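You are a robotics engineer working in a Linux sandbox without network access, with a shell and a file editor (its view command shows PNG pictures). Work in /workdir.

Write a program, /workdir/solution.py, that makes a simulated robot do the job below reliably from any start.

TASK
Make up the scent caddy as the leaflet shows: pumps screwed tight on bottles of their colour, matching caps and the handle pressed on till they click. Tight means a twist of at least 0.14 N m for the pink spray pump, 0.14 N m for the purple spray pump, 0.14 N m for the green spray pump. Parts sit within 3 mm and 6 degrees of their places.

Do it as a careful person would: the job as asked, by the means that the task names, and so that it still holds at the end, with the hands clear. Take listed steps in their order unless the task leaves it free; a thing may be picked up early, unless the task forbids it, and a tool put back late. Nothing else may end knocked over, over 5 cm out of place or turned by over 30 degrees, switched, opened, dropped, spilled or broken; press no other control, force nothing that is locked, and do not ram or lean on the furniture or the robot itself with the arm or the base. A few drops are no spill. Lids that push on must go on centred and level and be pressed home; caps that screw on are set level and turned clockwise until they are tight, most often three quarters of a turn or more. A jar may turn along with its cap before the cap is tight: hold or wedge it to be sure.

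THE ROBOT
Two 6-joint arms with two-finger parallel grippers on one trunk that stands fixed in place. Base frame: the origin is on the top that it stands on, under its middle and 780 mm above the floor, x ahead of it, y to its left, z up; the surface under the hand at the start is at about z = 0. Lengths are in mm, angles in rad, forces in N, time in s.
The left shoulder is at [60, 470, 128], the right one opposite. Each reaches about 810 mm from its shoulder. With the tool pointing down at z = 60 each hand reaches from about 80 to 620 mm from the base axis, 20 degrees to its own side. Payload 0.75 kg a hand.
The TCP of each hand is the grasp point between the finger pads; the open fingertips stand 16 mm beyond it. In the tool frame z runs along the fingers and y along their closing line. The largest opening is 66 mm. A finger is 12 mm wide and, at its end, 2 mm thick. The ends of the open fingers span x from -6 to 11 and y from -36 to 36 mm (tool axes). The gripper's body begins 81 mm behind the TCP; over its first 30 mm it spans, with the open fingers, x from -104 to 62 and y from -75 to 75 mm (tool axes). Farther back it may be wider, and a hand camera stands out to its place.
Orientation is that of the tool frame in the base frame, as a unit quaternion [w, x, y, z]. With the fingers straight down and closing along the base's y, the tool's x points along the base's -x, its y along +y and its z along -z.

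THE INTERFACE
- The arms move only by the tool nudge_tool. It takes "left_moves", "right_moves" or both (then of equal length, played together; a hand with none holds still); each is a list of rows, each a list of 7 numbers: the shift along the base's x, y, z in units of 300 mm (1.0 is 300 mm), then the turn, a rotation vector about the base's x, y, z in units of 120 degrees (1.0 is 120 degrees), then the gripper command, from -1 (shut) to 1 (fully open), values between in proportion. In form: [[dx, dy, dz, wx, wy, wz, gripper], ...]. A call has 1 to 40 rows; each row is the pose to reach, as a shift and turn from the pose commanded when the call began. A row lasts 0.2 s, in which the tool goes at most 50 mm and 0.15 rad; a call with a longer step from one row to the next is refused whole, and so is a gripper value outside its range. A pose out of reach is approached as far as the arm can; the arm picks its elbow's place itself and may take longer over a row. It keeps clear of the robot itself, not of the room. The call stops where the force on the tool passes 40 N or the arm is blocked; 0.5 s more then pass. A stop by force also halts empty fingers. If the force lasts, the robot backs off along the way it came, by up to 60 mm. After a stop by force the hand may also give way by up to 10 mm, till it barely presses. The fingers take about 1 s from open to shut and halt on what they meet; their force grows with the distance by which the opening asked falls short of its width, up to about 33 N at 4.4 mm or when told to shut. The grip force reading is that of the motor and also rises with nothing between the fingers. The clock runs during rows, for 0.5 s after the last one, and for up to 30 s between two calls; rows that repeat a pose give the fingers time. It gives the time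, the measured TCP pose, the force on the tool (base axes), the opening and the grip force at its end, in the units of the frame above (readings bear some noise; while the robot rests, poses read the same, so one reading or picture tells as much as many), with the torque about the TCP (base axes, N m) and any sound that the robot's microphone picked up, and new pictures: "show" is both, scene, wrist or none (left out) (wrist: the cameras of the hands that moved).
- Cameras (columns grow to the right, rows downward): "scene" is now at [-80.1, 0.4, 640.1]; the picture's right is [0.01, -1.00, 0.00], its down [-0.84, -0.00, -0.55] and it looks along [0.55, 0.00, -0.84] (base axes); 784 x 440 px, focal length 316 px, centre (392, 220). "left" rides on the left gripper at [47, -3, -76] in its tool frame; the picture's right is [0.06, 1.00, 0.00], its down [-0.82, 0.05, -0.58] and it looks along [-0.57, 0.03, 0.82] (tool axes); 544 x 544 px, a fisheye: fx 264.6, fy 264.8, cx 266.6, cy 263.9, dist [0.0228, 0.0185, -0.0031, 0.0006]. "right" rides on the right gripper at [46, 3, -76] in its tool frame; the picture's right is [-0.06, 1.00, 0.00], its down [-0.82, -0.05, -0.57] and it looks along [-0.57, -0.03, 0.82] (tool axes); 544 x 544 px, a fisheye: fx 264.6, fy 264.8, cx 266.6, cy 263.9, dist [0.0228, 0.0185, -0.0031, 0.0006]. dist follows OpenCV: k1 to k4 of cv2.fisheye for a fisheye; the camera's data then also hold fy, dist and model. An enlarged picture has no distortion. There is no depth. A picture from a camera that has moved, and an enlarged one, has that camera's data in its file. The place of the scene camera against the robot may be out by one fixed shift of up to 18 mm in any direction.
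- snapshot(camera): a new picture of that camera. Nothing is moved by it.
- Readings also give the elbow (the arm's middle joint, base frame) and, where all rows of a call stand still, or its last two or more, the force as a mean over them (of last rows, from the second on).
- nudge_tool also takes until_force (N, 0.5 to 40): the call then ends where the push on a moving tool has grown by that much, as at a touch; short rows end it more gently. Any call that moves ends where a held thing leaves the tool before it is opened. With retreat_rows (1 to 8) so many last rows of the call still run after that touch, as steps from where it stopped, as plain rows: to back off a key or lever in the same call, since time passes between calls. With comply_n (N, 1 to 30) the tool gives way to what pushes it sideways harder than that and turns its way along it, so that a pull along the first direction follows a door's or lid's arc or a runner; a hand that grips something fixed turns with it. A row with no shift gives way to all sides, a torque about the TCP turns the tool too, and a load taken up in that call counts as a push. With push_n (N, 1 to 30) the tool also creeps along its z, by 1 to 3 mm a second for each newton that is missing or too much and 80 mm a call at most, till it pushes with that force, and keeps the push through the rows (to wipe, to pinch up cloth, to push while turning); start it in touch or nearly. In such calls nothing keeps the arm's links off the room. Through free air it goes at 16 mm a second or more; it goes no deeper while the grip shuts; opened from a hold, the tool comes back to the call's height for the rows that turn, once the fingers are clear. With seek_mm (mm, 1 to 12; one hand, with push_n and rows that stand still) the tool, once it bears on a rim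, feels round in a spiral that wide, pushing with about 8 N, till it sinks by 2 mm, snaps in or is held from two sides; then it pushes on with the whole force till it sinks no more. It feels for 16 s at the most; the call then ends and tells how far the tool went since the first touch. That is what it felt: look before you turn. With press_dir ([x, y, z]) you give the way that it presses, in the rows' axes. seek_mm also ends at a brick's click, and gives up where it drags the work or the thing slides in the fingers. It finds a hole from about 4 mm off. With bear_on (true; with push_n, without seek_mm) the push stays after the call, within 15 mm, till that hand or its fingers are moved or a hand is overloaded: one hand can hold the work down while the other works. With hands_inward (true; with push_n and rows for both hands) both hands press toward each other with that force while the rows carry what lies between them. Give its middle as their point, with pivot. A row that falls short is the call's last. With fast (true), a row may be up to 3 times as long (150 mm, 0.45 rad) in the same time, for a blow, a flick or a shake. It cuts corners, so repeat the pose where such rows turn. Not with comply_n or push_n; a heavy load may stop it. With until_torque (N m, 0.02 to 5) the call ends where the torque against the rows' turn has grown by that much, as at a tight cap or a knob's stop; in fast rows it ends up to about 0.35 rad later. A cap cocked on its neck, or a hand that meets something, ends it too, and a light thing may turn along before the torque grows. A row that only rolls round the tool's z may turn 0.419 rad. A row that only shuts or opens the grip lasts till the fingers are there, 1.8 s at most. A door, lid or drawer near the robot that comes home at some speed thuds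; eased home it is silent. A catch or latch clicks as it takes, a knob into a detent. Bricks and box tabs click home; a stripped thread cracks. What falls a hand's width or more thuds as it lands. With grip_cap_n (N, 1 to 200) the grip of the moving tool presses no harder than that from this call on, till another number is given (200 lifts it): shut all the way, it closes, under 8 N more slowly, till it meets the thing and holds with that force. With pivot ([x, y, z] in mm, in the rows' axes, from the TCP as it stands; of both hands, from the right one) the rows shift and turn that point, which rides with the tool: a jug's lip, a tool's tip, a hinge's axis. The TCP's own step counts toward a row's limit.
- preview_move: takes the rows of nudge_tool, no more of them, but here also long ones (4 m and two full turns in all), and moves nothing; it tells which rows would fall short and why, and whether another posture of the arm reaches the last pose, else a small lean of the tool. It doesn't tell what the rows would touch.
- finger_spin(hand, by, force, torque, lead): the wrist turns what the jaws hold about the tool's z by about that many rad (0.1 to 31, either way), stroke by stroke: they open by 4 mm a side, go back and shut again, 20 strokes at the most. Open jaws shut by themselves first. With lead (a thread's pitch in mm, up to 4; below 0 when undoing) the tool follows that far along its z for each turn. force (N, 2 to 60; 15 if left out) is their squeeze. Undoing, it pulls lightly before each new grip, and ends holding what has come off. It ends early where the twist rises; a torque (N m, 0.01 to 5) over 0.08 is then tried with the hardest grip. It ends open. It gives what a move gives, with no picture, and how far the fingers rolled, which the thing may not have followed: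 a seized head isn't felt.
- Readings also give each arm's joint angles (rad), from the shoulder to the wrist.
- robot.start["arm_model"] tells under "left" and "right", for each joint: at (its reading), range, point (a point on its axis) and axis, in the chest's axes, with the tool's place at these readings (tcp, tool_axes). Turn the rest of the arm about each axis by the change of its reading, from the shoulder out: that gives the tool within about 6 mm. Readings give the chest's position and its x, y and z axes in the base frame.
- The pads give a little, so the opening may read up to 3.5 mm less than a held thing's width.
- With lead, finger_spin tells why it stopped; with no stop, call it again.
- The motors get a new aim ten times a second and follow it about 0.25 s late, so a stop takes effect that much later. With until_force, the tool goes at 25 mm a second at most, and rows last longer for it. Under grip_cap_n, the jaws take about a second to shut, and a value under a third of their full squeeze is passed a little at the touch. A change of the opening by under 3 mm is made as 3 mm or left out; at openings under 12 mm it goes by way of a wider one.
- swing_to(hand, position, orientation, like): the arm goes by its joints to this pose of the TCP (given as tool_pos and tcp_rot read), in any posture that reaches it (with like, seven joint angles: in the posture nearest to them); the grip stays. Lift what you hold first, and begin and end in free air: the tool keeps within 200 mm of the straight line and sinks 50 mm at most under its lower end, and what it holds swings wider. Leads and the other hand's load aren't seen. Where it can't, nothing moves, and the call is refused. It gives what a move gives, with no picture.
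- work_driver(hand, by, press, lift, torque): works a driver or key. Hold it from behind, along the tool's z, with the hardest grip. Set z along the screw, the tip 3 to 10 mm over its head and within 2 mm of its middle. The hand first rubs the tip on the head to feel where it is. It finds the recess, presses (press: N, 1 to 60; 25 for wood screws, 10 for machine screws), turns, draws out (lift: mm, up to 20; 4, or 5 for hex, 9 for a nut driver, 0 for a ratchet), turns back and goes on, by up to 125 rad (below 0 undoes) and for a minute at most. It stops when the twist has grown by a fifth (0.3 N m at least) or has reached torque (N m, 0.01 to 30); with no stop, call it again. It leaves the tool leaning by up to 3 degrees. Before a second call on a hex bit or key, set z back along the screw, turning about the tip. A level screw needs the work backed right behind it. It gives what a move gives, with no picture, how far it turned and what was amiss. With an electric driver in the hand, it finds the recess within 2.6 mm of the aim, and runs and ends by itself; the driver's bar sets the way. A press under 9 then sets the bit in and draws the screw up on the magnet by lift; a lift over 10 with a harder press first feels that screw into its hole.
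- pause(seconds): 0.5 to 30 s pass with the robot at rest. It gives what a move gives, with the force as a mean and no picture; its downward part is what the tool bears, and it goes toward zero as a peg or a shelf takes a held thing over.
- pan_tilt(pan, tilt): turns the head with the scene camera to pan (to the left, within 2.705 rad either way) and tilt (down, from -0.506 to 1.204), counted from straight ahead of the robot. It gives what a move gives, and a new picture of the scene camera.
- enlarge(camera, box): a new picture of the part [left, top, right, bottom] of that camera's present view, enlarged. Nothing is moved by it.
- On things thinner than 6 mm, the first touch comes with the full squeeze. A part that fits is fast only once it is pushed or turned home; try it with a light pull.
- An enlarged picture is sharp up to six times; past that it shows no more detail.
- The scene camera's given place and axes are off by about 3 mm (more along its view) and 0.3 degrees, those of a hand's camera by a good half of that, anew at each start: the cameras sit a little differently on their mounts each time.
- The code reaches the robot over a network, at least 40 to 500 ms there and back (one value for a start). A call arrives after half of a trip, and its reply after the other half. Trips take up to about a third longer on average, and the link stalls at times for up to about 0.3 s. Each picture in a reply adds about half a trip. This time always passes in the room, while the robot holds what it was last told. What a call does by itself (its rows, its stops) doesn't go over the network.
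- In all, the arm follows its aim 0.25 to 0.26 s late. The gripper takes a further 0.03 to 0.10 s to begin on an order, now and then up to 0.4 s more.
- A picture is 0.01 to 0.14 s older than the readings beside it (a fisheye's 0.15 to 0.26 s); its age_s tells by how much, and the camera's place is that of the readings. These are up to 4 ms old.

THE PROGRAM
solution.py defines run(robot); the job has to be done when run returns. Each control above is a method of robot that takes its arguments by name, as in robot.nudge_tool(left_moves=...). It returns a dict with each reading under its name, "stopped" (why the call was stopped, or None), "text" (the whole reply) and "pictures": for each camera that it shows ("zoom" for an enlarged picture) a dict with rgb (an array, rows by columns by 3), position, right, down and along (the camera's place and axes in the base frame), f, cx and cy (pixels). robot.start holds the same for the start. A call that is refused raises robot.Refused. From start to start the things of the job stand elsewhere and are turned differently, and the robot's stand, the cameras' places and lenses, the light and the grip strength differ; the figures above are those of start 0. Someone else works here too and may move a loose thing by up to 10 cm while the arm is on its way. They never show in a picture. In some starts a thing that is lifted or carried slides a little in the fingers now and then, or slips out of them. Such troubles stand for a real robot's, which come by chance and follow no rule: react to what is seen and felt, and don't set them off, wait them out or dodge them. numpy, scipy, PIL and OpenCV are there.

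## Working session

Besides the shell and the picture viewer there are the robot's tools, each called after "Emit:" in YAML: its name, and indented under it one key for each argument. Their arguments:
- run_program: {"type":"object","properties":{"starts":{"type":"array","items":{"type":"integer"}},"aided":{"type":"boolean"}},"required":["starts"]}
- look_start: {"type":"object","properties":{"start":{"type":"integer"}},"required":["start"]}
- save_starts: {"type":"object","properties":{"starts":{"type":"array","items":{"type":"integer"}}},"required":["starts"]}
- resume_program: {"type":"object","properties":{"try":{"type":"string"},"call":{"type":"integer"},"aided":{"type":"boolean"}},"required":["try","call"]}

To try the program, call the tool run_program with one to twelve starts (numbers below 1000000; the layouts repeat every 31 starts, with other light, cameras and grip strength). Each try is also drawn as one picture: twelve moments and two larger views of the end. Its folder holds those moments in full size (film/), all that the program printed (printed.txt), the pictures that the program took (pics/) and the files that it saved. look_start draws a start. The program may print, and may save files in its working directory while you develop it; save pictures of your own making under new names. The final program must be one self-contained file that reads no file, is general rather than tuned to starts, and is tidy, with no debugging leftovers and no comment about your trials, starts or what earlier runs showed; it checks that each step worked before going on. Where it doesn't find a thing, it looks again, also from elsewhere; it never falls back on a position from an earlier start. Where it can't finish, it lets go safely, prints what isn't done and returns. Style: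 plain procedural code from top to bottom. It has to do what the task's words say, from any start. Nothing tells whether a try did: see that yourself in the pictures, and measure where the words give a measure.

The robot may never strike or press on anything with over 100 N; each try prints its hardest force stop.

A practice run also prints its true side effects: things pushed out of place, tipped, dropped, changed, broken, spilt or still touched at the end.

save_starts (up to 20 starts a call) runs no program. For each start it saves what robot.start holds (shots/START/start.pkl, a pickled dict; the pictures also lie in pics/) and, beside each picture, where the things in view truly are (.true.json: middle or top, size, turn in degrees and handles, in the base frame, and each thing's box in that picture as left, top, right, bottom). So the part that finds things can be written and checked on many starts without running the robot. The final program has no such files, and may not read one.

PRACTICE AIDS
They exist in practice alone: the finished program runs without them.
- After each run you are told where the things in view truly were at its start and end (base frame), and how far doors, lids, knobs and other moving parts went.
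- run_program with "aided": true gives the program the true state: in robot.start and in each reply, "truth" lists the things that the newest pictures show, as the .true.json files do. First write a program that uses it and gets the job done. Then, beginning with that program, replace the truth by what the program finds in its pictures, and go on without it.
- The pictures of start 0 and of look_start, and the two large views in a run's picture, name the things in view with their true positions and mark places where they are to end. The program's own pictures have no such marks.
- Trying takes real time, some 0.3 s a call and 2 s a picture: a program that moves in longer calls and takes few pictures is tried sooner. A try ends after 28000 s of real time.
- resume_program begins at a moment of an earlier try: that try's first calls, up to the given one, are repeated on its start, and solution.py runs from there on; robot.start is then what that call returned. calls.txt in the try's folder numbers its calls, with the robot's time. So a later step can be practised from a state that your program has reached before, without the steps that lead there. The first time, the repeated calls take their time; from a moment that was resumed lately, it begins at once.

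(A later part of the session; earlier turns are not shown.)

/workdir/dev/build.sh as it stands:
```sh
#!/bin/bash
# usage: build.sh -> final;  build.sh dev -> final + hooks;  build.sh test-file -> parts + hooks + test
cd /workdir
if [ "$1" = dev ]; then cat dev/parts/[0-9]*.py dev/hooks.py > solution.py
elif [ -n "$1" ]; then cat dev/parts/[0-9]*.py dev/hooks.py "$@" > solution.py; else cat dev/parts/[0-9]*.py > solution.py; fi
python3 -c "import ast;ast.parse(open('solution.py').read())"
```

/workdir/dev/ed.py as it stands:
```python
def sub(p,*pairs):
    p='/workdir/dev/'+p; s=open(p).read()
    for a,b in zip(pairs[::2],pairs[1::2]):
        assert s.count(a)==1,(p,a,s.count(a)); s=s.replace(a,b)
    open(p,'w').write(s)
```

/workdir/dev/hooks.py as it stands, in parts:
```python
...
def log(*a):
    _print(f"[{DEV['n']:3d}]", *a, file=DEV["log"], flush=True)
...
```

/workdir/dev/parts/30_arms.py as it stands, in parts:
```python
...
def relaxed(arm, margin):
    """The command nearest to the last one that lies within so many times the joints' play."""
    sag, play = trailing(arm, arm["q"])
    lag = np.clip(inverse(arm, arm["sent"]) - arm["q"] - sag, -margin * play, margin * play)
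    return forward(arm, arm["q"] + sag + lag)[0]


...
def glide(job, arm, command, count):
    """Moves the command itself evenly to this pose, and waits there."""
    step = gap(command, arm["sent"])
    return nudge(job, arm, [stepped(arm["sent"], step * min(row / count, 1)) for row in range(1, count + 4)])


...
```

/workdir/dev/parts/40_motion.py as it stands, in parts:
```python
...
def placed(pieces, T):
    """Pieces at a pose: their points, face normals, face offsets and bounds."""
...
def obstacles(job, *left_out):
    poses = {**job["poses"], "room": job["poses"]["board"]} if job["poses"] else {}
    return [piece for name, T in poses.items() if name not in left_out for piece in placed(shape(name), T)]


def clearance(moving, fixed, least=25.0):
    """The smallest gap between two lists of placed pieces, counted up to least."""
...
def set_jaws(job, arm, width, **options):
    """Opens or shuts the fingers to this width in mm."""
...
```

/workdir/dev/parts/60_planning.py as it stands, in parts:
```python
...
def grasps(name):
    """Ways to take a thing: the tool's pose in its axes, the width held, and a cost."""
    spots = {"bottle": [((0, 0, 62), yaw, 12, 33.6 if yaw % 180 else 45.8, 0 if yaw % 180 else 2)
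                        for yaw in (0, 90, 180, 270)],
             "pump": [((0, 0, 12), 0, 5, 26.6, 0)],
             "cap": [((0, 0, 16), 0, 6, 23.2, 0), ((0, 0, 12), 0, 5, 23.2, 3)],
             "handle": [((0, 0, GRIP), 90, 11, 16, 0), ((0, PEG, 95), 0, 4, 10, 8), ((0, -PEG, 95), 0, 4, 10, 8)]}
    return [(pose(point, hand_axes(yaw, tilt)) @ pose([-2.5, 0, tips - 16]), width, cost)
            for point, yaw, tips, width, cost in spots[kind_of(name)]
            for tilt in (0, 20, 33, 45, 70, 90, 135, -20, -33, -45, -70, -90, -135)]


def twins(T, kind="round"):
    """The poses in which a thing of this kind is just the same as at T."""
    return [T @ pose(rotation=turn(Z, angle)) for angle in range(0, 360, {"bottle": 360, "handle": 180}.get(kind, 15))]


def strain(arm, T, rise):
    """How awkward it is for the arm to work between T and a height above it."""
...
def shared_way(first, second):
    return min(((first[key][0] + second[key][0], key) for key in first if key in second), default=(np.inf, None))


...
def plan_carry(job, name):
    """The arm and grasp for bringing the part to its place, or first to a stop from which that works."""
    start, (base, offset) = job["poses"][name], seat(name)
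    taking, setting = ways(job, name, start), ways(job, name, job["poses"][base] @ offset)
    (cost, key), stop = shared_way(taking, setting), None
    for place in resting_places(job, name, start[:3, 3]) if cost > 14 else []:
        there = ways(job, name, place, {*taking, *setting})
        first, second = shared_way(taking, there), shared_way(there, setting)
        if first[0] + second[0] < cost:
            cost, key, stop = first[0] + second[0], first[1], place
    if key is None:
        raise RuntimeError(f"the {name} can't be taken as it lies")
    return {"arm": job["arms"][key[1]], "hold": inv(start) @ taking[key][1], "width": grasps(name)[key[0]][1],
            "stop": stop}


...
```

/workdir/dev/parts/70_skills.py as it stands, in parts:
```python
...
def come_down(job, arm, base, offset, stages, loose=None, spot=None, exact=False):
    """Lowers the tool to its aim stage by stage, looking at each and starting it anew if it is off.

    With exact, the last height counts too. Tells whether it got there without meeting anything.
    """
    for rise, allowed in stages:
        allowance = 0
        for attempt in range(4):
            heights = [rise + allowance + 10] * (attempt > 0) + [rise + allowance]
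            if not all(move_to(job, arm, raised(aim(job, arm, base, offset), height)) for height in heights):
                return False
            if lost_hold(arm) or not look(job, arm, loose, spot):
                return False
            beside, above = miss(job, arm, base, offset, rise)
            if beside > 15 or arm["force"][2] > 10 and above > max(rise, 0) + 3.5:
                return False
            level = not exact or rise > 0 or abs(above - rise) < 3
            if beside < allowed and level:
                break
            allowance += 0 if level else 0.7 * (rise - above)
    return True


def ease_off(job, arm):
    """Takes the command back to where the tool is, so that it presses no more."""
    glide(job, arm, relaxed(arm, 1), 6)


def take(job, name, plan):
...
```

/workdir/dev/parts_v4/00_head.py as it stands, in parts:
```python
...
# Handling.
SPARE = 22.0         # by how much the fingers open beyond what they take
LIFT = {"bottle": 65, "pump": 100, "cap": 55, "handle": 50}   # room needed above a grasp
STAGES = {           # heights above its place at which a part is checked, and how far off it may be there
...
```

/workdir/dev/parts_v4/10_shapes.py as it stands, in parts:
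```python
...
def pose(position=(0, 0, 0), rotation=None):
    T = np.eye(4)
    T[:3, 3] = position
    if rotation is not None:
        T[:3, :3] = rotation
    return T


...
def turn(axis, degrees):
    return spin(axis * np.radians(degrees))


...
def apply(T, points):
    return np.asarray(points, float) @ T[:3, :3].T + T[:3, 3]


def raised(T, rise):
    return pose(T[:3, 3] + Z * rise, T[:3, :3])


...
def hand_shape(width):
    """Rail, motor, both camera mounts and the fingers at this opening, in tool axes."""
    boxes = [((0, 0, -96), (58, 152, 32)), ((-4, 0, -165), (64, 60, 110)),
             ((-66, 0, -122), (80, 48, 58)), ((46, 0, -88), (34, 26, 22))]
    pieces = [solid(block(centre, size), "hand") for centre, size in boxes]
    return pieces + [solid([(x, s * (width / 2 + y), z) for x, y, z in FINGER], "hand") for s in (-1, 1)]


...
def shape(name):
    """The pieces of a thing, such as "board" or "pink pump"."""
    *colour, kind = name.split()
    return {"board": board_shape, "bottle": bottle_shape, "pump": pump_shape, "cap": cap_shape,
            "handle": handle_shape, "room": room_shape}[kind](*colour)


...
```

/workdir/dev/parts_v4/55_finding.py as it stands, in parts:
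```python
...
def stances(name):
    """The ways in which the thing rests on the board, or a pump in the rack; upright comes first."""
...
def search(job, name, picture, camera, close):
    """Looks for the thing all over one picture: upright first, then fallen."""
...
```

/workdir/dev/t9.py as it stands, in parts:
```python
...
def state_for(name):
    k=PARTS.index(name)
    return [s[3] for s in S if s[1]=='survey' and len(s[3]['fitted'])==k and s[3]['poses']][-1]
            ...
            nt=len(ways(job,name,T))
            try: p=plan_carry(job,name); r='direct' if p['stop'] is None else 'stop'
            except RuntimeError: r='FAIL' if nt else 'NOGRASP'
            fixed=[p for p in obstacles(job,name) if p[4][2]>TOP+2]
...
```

View /tmp/pic.jpg

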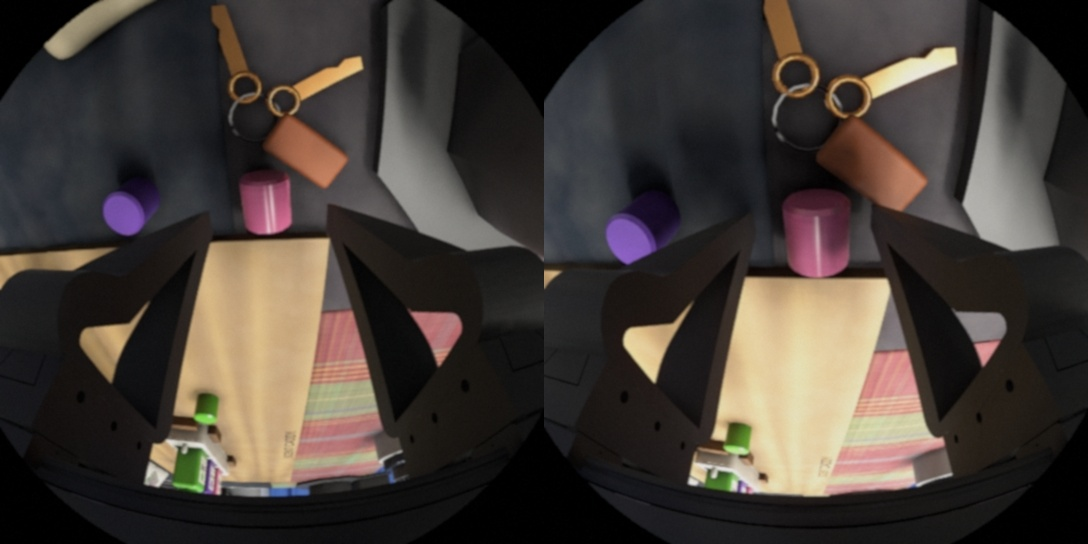

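```bash
cd /workdir && a=$(grep "PLAN purple cap" runs/028_start1011/log.txt | head -1 | sed 's/\[ *\([0-9]*\)\].*/\1/'); dev/lc 028_start1011 $a $((a+13)) 150 | grep -v "fit 0"; dev/pic 028_start1011 614 $((a+3))
```

```text
[700] < survey t=1007 cpu=0
[700] place purple cap [ -49.7 -397.8 -111.1] lean 2.3 heading 0.3 False
[700] PLAN purple cap right at [ 296.2 -422.6 0. ] lean 0 tool tilt 33 stop False
[700] > take purple cap
[701] t=1010 nudge_tool right [ 0. 0. 0. -0. 0. -0.] -> [ 227.9 -399.8 321.3] F [2.1 2.5 3.6] w 45.0
[702] t=1014 nudge_tool right [ 71.2 -12.6 -226.5 -15.6 -30.2 -56.4] -> [ 295.2 -419.6 95. ] F [ 1. -0.2 3.4] w 45.0
[703] TRUTH purple cap [292.0, -418.0, 13.0] yaw -48.0 tilt 0
[704] t=1016 nudge_tool right [ -0.2 1.8 -30.7 -0.2 0.5 -0.2] -> [ 293.7 -416.8 65.7] F [1. 0.4 3.2] w 45.0
[705] miss rise 40 beside 2.7 above 39.4 Fz 3.2
[706] t=1018 nudge_tool right [ 0.7 -2.1 -20.1 0.2 0.2 -1.5] -> [ 294.5 -417. 44.5] F [0.6 0. 3.7] w 45.0
[707] miss rise 20 beside 2.6 above 18.7 Fz 3.7
[708] t=1019 nudge_tool right [ -0.1 -0.4 -20.3 0.1 0. -1.1] -> [ 294.1 -418.7 24.7] F [0.4 0.9 2.7] w 45.0
[709] miss rise 0 beside 1.7 above -1.3 Fz 2.7
[710] t=1022 nudge_tool right [ 0. 0. 0. 0. 0. -0.] {'grip_cap_n': 15} -> [ 294. -419.9 23.7] F [-1. -0.2 2.4] w 23.0
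[711] t=1024 nudge_tool right [ 0. 0. 0. 0. 0. -0.] {'grip_cap_n': 15} -> [ 294. -419.9 23.7] F [-0.8 -0.7 2.5] w 23.0
[712] t=1026 nudge_tool right [ 3.1 3. 46.1 0.9 -1. -0.1] -> [ 294.8 -419.2 64.6] F [-0.4 -0.3 -4.9] w 23.0
[713] TRUTH purple cap [293.0, -417.0, 54.0] yaw -47.0 tilt 0
[713] < take purple cap True t=1026 cpu=1
[713] > put right purple pump
['/workdir/runs/028_start1011/pics/665_right.png', '/workdir/runs/028_start1011/pics/756_right.png']
```

View /tmp/pic.jpg

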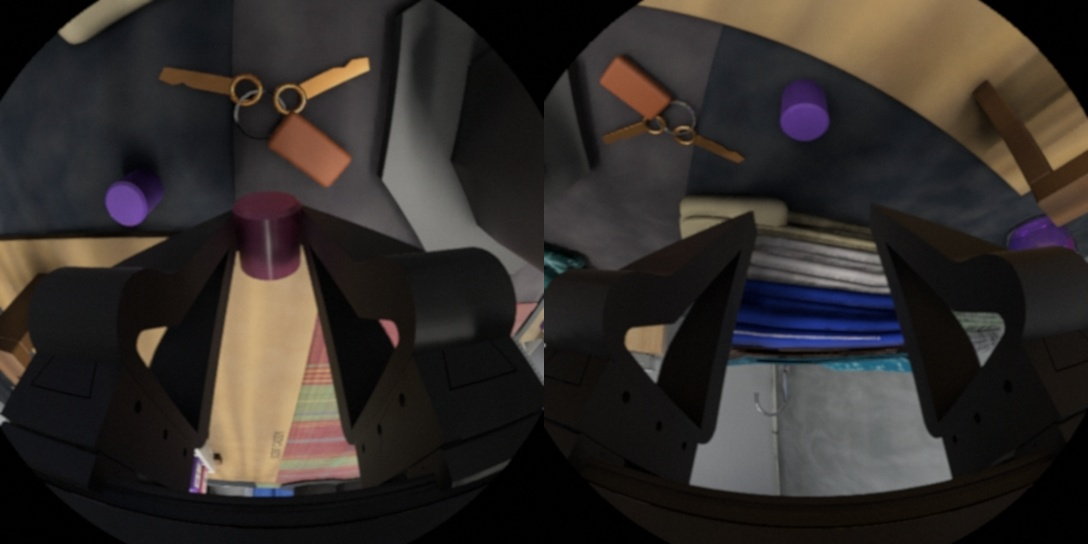

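```bash
cd /workdir && grep -h FINAL runs/028_*/log.txt | sed "s/'//g; s/ bottle/B/g; s/ pump/P/g; s/ cap/C/g; s/green/g/g; s/purple/u/g; s/pink/p/g; s/: (/ /g; s/, \([0-9]*\))/\/\1/g"; for r in runs/028_* ; do grep "miss rise 0 " $r/log.txt | awk '{print $NF}' | sort -n | tail -0; done; python3 - <<'EOF'
import re,glob,collections,numpy as np
D=collections.defaultdict(list)
for d in sorted(glob.glob('/workdir/runs/028_*')+glob.glob('/workdir/runs/026_*')):
    cur=None;last=None
    for l in open(d+'/log.txt'):
        if '> take' in l: cur=l.split()[-1]; last=None
        m=re.search(r'miss rise 0 beside (\S+) above (\S+) Fz (\S+)',l)
        if m and cur: last=[float(x) for x in m.groups()]
        if '< take' in l:
            if last: D[cur].append(last)
            cur=None
for k,v in D.items():
    v=np.array(v); print(k,len(v),'beside max',v[:,0].max(),'above',v[:,1].mean().round(1),v[:,1].std().round(1),v[:,1].min(),v[:,1].max(),'Fz',np.sort(v[:,2])[-4:])
EOF
```

```text
[901] FINAL {gB 0.93/136, uB 0.99/140, pB 0.94/129, pP 1.0/6, uP 1.0/4, gP 1.0/4, pC 0.97/37, uC 0.95/38, gC 0.97/39, handle 1.0/507}
[885] FINAL {gB 0.93/128, uB 0.98/141, pB 0.89/132, pP 1.0/7, uP 1.0/6, gP 1.0/5, pC 1.0/36, uC 1.0/36, gC 0.97/37, handle 1.0/512}
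[963] FINAL {gB 0.94/130, uB 0.96/141, pB 0.93/132, pP 1.0/7, uP 0.83/6, gP 1.0/4, pC 0.95/37, uC 0.95/39, gC 0.95/39, handle 0.94/509}
[876] FINAL {gB 0.94/130, uB 0.96/141, pB 0.92/132, pP 0.75/4, uP 0.8/5, gP 1.0/5, pC 0.92/38, uC 0.95/38, gC 0.97/35, handle 1.0/509}
[884] FINAL {gB 0.95/129, uB 0.99/142, pB 0.95/136, pP 0.6/5, uP 1.0/6, gP 1.0/6, pC 0.94/36, uC 0.97/38, gC 0.97/35, handle 1.0/507}
[927] FINAL {gB 0.98/141, uB 0.96/140, pB 0.99/128, pP 0.83/6, uP 1.0/7, gP 1.0/5, pC 0.92/37, uC 1.0/36, gC 1.0/38, handle 1.0/506}
[919] FINAL {gB 0.92/132, uB 0.99/142, pB 0.91/142, pP 1.0/6, uP 1.0/5, gP 1.0/4, pC 0.95/37, uC 0.94/36, gC 1.0/35, handle 1.0/507}
[840] FINAL {gB 0.92/129, uB 0.97/141, pB 0.92/131, pP 0.67/6, uP 1.0/5, gP 1.0/5, pC 0.95/37, uC 1.0/37, gC 0.97/36, handle 1.0/508}
[840] FINAL {gB 0.9/130, uB 0.96/141, pB 0.9/132, pP 1.0/3, uP 1.0/3, gP 0.5/4, pC 0.95/39, uC 0.95/39, gC 0.95/38, handle 1.0/505}
[508] FINAL {gB 0.94/149, uB 0.93/161, pB 0.14/134}
bottle 45 beside max 2.8 above -0.6 1.6 -3.0 2.2 Fz [3.5 3.8 3.9 4.1]
pump 45 beside max 4.6 above -0.4 2.6 -2.8 8.6 Fz [3.9 3.9 4.  4.1]
cap 51 beside max 2.9 above -0.5 1.3 -2.7 2.7 Fz [ 4.1  4.1  4.7 14.1]
handle 13 beside max 2.8 above -0.9 1.7 -2.8 2.3 Fz [3.4 3.6 3.8 3.9]
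```

```bash
cd /workdir && python3 - <<'EOF'
import re,glob,collections,numpy as np
for d in sorted(glob.glob('/workdir/runs/028_*')+glob.glob('/workdir/runs/026_*')):
    cur=None;seq=[]
    for l in open(d+'/log.txt'):
        m=re.search(r'> (take|put|screw_tight|press_home) (.*)',l)
        if m: cur=l[:5]+m[1]+' '+m[2]; seq=[]
        m=re.search(r'miss rise (\S+) beside (\S+) above (\S+) Fz (\S+)',l)
        if m and cur: seq.append([float(x) for x in m.groups()])
        if re.search(r'< (take|put|screw_tight|press_home) ',l) and cur:
            c=collections.Counter(s[0] for s in seq)
            for r,n in c.items():
                if n>=3: print(d.split('/')[-1],cur,'rise',r,[(s[1],round(s[2]-r,1)) for s in seq if s[0]==r])
            cur=None
EOF
```

```text
026_start110 [183]screw_tight pink pump rise 0.0 [(0.8, -4.2), (1.5, 5.5), (1.2, 1.1)]
026_start146 [157]put right pink bottle rise 81.0 [(2.5, 0.0), (2.7, 2.2), (3.3, -4.6), (0.7, -1.8)]
026_start146 [198]screw_tight pink pump rise 0.0 [(2.3, -8.0), (1.5, 7.0), (0.8, -4.0), (2.3, 7.1)]
026_start146 [365]screw_tight purple pump rise 17.0 [(2.0, 2.0), (2.5, 2.2), (1.3, 4.6)]
026_start146 [365]screw_tight purple pump rise 0.0 [(1.3, -4.9), (3.1, 8.7), (0.8, -2.4)]
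026_start146 [478]take green pump rise 0.0 [(0.4, -3.1), (2.2, 3.1), (1.5, -1.1)]
026_start146 [526]screw_tight green pump rise 17.0 [(2.6, 2.8), (2.4, 5.8), (2.4, 2.0), (1.4, 0.5)]
026_start182 [174]screw_tight pink pump rise 0.0 [(2.0, -4.9), (0.7, 4.6), (0.8, -1.9)]
026_start182 [280]take purple pump rise 0.0 [(0.8, -5.5), (3.9, 8.4), (1.2, -4.5), (3.3, 5.0)]
026_start182 [357]screw_tight purple pump rise 0.0 [(0.1, -5.4), (0.8, 6.2), (1.0, -1.6), (0.8, -9.1), (1.4, 10.6), (0.9, -7.6), (2.9, 7.2)]
026_start182 [565]put right green bottle rise 15.0 [(2.5, -5.3), (3.6, 4.1), (0.5, 3.0)]
026_start36 [285]take purple pump rise 0.0 [(0.8, -4.9), (4.1, 6.5), (2.2, -2.5)]
026_start36 [478]screw_tight green pump rise 0.0 [(1.1, -4.3), (2.0, 5.3), (2.4, 2.3), (2.4, -4.1)]
026_start77 [318]screw_tight purple pump rise 0.0 [(1.2, -3.7), (3.2, 6.6), (3.0, 1.8), (3.2, 0.8)]
026_start77 [469]screw_tight green pump rise 0.0 [(1.2, -3.9), (2.2, 7.8), (1.8, -4.9), (2.4, 4.4)]
026_start77 [806]take handle rise 0.0 [(2.7, -4.3), (4.6, 7.4), (1.4, -1.4)]
028_start1001 [304]take purple pump rise 0.0 [(1.9, -3.3), (3.7, 1.6), (3.8, 2.3), (3.6, 4.9)]
028_start1001 [469]take green pump rise 0.0 [(1.5, -7.2), (4.7, 12.5), (1.2, -8.3), (4.6, 8.6)]
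028_start1001 [520]screw_tight green pump rise 14.0 [(2.4, -0.1), (4.4, 4.9), (4.0, 5.2), (3.8, 8.2)]
028_start1001 [835]take handle rise 0.0 [(1.8, -3.4), (1.4, 3.3), (1.6, -2.8)]
028_start1004 [641]put right pink pump rise 29.0 [(2.1, -6.2), (2.6, 2.5), (1.6, 1.0)]
028_start1009 [297]put right purple bottle rise 81.0 [(3.0, -0.9), (2.1, 0.5), (3.2, 2.2), (1.8, -0.2)]
028_start1009 [360]screw_tight purple pump rise 14.0 [(2.3, 3.2), (2.5, 4.8), (2.4, 0.0), (2.0, 4.2)]
028_start1009 [545]screw_tight green pump rise 14.0 [(2.7, -0.2), (2.5, -1.3), (1.9, 1.8)]
028_start1009 [818]take green cap rise 0.0 [(2.4, -6.8), (3.3, 3.6), (1.5, 1.3)]
028_start1009 [903]put left board rise 22.0 [(2.9, -0.1), (2.8, -1.4), (3.4, 9.6), (1.2, 3.7)]
028_start1010 [290]take purple pump rise 0.0 [(1.1, -5.2), (3.1, 8.0), (0.8, -5.2), (2.6, 5.0)]
028_start1010 [312]put right purple bottle rise 15.0 [(3.6, -9.3), (2.6, -0.5), (1.2, 1.0)]
028_start1013 [447]take green pump rise 0.0 [(1.1, -4.5), (4.0, 10.2), (2.1, -4.5), (4.4, 5.7)]
028_start1013 [469]put right green bottle rise 15.0 [(2.6, -4.2), (4.4, 2.7), (3.8, 4.7), (4.5, 8.3)]
028_start1013 [634]put right pink pump rise 29.0 [(2.6, -4.6), (2.4, 6.3), (1.7, 1.6)]
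028_start1013 [848]take handle rise 0.0 [(0.6, -3.7), (3.3, 1.3), (1.6, 2.3)]
028_start1013 [867]put left board rise 22.0 [(3.1, 1.0), (3.9, 3.4), (3.6, 0.3), (2.3, 2.8)]
028_start1015 [845]take handle rise 0.0 [(0.6, -5.2), (1.7, 3.8), (0.7, -2.6)]
028_start1018 [782]put left board rise 22.0 [(2.2, 4.8), (2.1, -0.2), (6.0, -4.8), (2.2, 2.3)]
```

```bash
cd /workdir && cat > dev/zerr <<'EOF'
#!/usr/bin/env python3
import re,glob,sys,collections,numpy as np
np.set_printoptions(suppress=True,precision=2)
D=collections.defaultdict(list); R=[]
for d in sorted(sum((glob.glob(f'/workdir/runs/{r}_*') for r in sys.argv[1:]),[])):
    cur=None;seq=[]
    for l in open(d+'/log.txt'):
        m=re.search(r'> (take|put|screw_tight|press_home) (.*)',l)
        if m: cur=m[1]+' '+m[2].split()[-1]; seq=[]
        m=re.search(r'miss rise (\S+) beside (\S+) above (\S+) Fz (\S+)',l)
        if m and cur: seq.append([float(x) for x in m.groups()])
        if re.search(r'< (take|put|screw_tight|press_home) ',l) and cur:
            if len(seq)>=3 and len({s[0] for s in seq[:3]})==3: D[cur,seq[0][0]].append([s[2]-s[0] for s in seq[:3]]+[s[1] for s in seq[:3]])
            R+=[(b[1],b[2]-b[0]) for a,b in zip(seq,seq[1:]) if a[0]==b[0] and a!=b]
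            cur=None
for k,v in D.items():
    v=np.array(v)
    if len(v)>5: print(k,len(v),'z mean',v[:,:3].mean(0),'sd',v[:,:3].std(0),'corr',np.corrcoef(v.T)[[0,1],[1,2]],'beside',v[:,3:].mean(0))
R=np.array(R); print('retries',len(R),'beside',R[:,0].mean().round(2),'z',R[:,1].mean().round(2),R[:,1].std().round(2))
EOF
chmod +x dev/zerr; dev/zerr 026 028
```

```text
('take bottle', 40.0) 45 z mean [-2.76 -2.61 -2.74] sd [1.18 1.18 1.26] corr [0.66 0.8 ] beside [1.32 0.91 1.16]
('put board', 52.0) 41 z mean [-4.58 -3.58 -5.3 ] sd [2.36 2.9  2.25] corr [-0.07 -0.5 ] beside [1.45 1.13 0.89]
('take pump', 40.0) 43 z mean [-1.79 -2.96 -2.52] sd [2.18 1.94 1.56] corr [-0.33  0.5 ] beside [2.17 1.46 1.27]
('put bottle', 100.0) 40 z mean [-1.18 -0.93 -0.18] sd [2.65 1.77 2.36] corr [0.07 0.02] beside [1.81 1.09 1.14]
('screw_tight pump', 34.0) 12 z mean [-1.57 -0.1  -3.09] sd [1.54 1.99 2.7 ] corr [-0.14  0.42] beside [0.77 1.14 0.98]
('take cap', 40.0) 51 z mean [-1.53 -1.35 -1.26] sd [1.08 1.28 1.58] corr [0.42 0.56] beside [1.49 1.3  1.22]
('put board', 25.0) 11 z mean [-1.15 -1.22  1.63] sd [0.9 1.1 0.3] corr [ 0.52 -0.26] beside [1.81 1.15 0.88]
('put pump', 45.0) 35 z mean [-0.07 -1.06 -2.77] sd [2.85 2.69 2.43] corr [0.61 0.31] beside [1.77 0.96 1.24]
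('press_home cap', 24.0) 35 z mean [0.95 0.89 0.34] sd [3.88 1.56 1.19] corr [ 0.31 -0.33] beside [1.96 0.87 1.08]
('take handle', 40.0) 13 z mean [-0.82 -3.49 -3.62] sd [0.93 1.48 1.58] corr [0.36 0.93] beside [3.04 1.74 1.55]
('put board', 38.0) 8 z mean [ 0.86 -0.2  -0.93] sd [1.41 1.07 2.74] corr [-0.11 -0.23] beside [2.4  1.09 0.95]
('press_home handle', 24.0) 10 z mean [-0.15 -0.35  1.95] sd [1.26 1.67 0.65] corr [ 0.13 -0.36] beside [0.95 0.79 0.76]
('screw_tight pump', 30.0) 23 z mean [-2.62 -0.64 -0.95] sd [2.59 2.44 2.68] corr [-0.11 -0.07] beside [1.07 0.82 1.16]
retries 151 beside 2.04 z 1.88 3.55
```

```bash
cd /workdir && cat > /tmp/e3.py <<'EOF'
exec(open('/workdir/dev/ed.py').read())
sub('parts/00_head.py','SPARE = 22.0','SPARE = 18.0')
sub('parts/70_skills.py',
'''    for rise, allowed in stages:
        allowance = 0
        for attempt in range(4):
            heights = [rise + allowance + 10] * (attempt > 0) + [rise + allowance]''',
'''    allowance = 0
    for rise, allowed in stages:
        for attempt in range(4):
            heights = [rise + allowance + 20] * (attempt > 0) + [rise + allowance]''',
'''            level = not exact or rise > 0 or abs(above - rise) < 3
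            if beside < allowed and level:
                break
            allowance += 0 if level else 0.7 * (rise - above)
''','''            allowance += 0.4 * (rise - above) * exact
            if beside < allowed and (not exact or rise > 0 or abs(above) < 3):
                break
''',
'''def ease_off(job, arm):
    """Takes the command back to where the tool is, so that it presses no more."""
    glide(job, arm, relaxed(arm, 1), 6)''',
'''def ease_off(job, arm, margin=1):
    """Takes the command back to where the tool is, so that it presses no more."""
    glide(job, arm, relaxed(arm, margin), 6)''',
'''        ease_off(job, arm)
        return False
    set_jaws(job, arm, 0, grip_cap_n=15''','''        ease_off(job, arm)
        return False
    if arm["force"][2] > 7:
        ease_off(job, arm, 0)
    set_jaws(job, arm, 0, grip_cap_n=15''')
sub('parts/60_planning.py',
'''    spots = {"bottle": [((0, 0, 62), yaw, 12, 33.6 if yaw % 180 else 45.8, 0 if yaw % 180 else 2)
                        for yaw in (0, 90, 180, 270)],
             "pump": [((0, 0, 12), 0, 5, 26.6, 0)],''',
'''    spots = {"bottle": [((0, 0, z), yaw, 12, 33.6 if yaw % 180 else 45.8, cost + (0 if yaw % 180 else 2))
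                        for z, cost in ((62, 0), (22, 8)) for yaw in (0, 90, 180, 270)],
             "pump": [((0, 0, 13), 0, 5, 26.6, 0)],''')
EOF
python3 /tmp/e3.py; (timeout 560 python3 dev/t9.py 20 "green bottle" "pink bottle" > /tmp/a.txt 2>&1 &  timeout 560 python3 dev/t9.py 20 "purple pump" "green cap" > /tmp/b.txt 2>&1; wait); grep -h "FAIL\|{" /tmp/a.txt /tmp/b.txt; grep "green cap" /tmp/b.txt
```

```text
   green bottle FAIL 7 [427. -87.  32.] axis [-0.98 -0.2   0.  ] x [ 0.2 -1.   0. ] clear 3 5s
   green bottle FAIL 7 [230.  86.  26.] axis [-0.23  0.97  0.  ] x [ 0. -0.  1.] clear 25 4s
   green bottle FAIL 6 [257.  20.  26.] axis [-0.33 -0.94  0.  ] x [0. 0. 1.] clear 1 4s
green bottle {'NOGRASP': 9, 'stop': 4, 'FAIL': 3, 'direct': 4}
   pink bottle FAIL 12 [252.   6.  26.] axis [-0.58  0.82  0.  ] x [-0.  0. -1.] clear 12 4s
   pink bottle FAIL 3 [346. 166.  26.] axis [0.88 0.48 0.  ] x [-0. -0.  1.] clear 25 4s
   pink bottle FAIL 8 [308. 208.  26.] axis [1.   0.08 0.  ] x [-0. -0.  1.] clear 25 4s
   pink bottle FAIL 22 [236.  15.  32.] axis [0.72 0.69 0.  ] x [-0.7  0.7  0. ] clear 10 5s
   pink bottle FAIL 4 [298. 117.  32.] axis [0.91 0.42 0.  ] x [ 0.4 -0.9  0. ] clear 5 4s
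   pink bottle FAIL 12 [286. 163.  26.] axis [ 0.28 -0.96  0.  ] x [-0.  0.  1.] clear 11 4s
pink bottle {'NOGRASP': 3, 'stop': 11, 'FAIL': 6}
purple pump {'NOGRASP': 17, 'stop': 2, 'direct': 1}
green cap {'NOGRASP': 7, 'stop': 3, 'direct': 10}
   green cap NOGRASP 0 [ 314. -198.   21.] axis [0.51 0.86 0.  ] x [-0.9  0.5  0. ] clear 25 4s
   green cap NOGRASP 0 [ 287. -147.   21.] axis [ 0.49 -0.87  0.  ] x [0.9 0.5 0. ] clear 5 3s
   green cap NOGRASP 0 [ 382. -140.   21.] axis [-0.33 -0.95  0.  ] x [ 0.9 -0.3  0. ] clear 7 4s
   green cap NOGRASP 0 [ 342. -225.   21.] axis [0.68 0.73 0.  ] x [-0.7  0.7  0. ] clear 22 4s
   green cap NOGRASP 0 [ 339. -168.   21.] axis [ 0.97 -0.25  0.  ] x [0.2 1.  0. ] clear 6 4s
   green cap NOGRASP 0 [ 368. -147.   21.] axis [-0.91  0.42  0.  ] x [-0.4 -0.9  0. ] clear 4 5s
   green cap NOGRASP 0 [ 347. -190.   21.] axis [-0.08  1.    0.  ] x [-1.  -0.1  0. ] clear 1 5s
green cap {'NOGRASP': 7, 'stop': 3, 'direct': 10}
```

```bash
cd /workdir && cat > /tmp/d1.py <<'EOF'
import sys
sys.argv=['x']
exec(open('/workdir/dev/t9.py').read().split("if __name__")[0])
name='green cap'; job=state_for(name)
st=stances(name)[1]; mid=shape(name)[0]['centre']
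T=pose([314,-198,0],turn(Z,149))@pose(-apply(st,mid)*[1,1,0])@st; print(T[:3,2],{k:v[:3,3].round() for k,v in job['poses'].items()})
fixed=obstacles(job,name); arm=job['arms']['right']
for g,w,c in grasps(name)[:13]:
    for tw in twins(T):
        P=tw@g
        if abs(P[2,1])<0.2 and P[2,2]<-0.55:
            hs=[placed(hand_shape(41),raised(P,r)) for r in (0,20,45,70)]
            print(P[:3,2],P[:3,0],round(strain(arm,P,55),1),[round(clearance(h[:-2],fixed)) for h in hs],[round(clearance(h[-2:],fixed)) for h in hs])
EOF
python3 /tmp/d1.py
```

```text
[0.52 0.86 0.  ] {'board': array([330., -24.,   0.]), 'green bottle': array([330., -86.,  12.]), 'purple bottle': array([330., -24.,  12.]), 'pink bottle': array([330.,  38.,  13.]), 'pink pump': array([331.,  38.,  94.]), 'purple pump': array([331., -24.,  94.]), 'green pump': array([330., -87.,  94.]), 'pink cap': array([331.,  37., 113.]), 'green cap': array([ 284., -208.,    9.]), 'handle': array([416., 221.,   9.]), 'purple cap': array([330., -24., 113.])}
[-0.36 -0.61 -0.71] [-0.36 -0.61  0.71] 1.2 [-16, -13, -9, 6] [-12, -12, -6, 8]
[-0.18 -0.29 -0.94] [-0.48 -0.81  0.34] 0.6 [3, 7, 14, 25] [-14, -12, 0, 12]
[ 0. -0. -1.] [-0.52 -0.86  0.  ] 0.0 [11, 14, 25, 25] [-9, -3, 6, 13]
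[ 0.36  0.61 -0.71] [-0.36 -0.61 -0.71] inf [10, 15, 25, 25] [3, 12, 13, 18]
[-0.36 -0.61 -0.71] [ 0.36  0.61 -0.71] inf [-16, -12, -7, 11] [-12, -12, -6, 9]
[-0.18 -0.29 -0.94] [ 0.48  0.81 -0.34] inf [7, 9, 18, 25] [-14, -11, 3, 13]
[ 0. -0. -1.] [0.52 0.86 0.  ] 1.4 [23, 25, 25, 25] [-9, -3, 7, 14]
[ 0.36  0.61 -0.71] [0.36 0.61 0.71] inf [8, 16, 22, 25] [2, 12, 15, 18]
```

```bash
cd /workdir && cat > /tmp/e4.py <<'EOF'
exec(open('/workdir/dev/ed.py').read())
sub('parts/60_planning.py',
'''            for tilt in (0, 20, 33, 45, 70, 90, 135, -20, -33, -45, -70, -90, -135)]''',
'''            for tilt in [0, *TILTS, *-TILTS]]''',
'''        first, second = shared_way(taking, there), shared_way(there, setting)
        if first[0] + second[0] < cost:
            cost, key, stop = first[0] + second[0], first[1], place
''','''        first, onward = shared_way(taking, there), min(shared_way(there, setting)[0], 1000 - len(there))
        if first[0] + onward < cost:
            cost, key, stop = first[0] + onward, first[1], place
''',
'''or first to a stop from which that works."""''','''or first to a stop where it lies better."""''')
sub('parts/00_head.py','''LIFT = {''','''TILTS = np.array([20, 33, 45, 57, 70, 90, 110, 123, 135])     # of a grasp against the part's axis
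LIFT = {''')
EOF
python3 /tmp/e4.py; python3 - <<'EOF'
s=open('/workdir/dev/t9.py').read()
s=s.replace("""            try: p=plan_carry(job,name); r='direct' if p['stop'] is None else 'stop'
""","""            try:
                for k in range(5):
                    p=plan_carry(job,name); r=f'stops{k}' if p['stop'] is None else 'LOOP'
                    if p['stop'] is None: break
                    job['poses'][name]=p['stop']
""")
open('/workdir/dev/t9.py','w').write(s)
EOF
(timeout 570 python3 dev/t9.py 20 "green bottle" "pink bottle" > /tmp/a.txt 2>&1 &  timeout 570 python3 dev/t9.py 20 "purple pump" "green cap" > /tmp/b.txt 2>&1; wait); grep -h "FAIL\|LOOP\|{" /tmp/a.txt /tmp/b.txt
```

```text
green bottle {'stops2': 2, 'stops0': 4, 'NOGRASP': 9, 'stops1': 5}
pink bottle {'stops2': 6, 'NOGRASP': 3, 'stops1': 11}
purple pump {'stops1': 2, 'stops0': 1, 'NOGRASP': 17}
green cap {'stops1': 4, 'stops0': 10, 'NOGRASP': 6}
```

```bash
cd /workdir && dev/build.sh dev; df -h /workdir | tail -1; du -sh runs
```

```text
/dev/vda        252G  4.3G   77G   6% /
2.8G	runs
```

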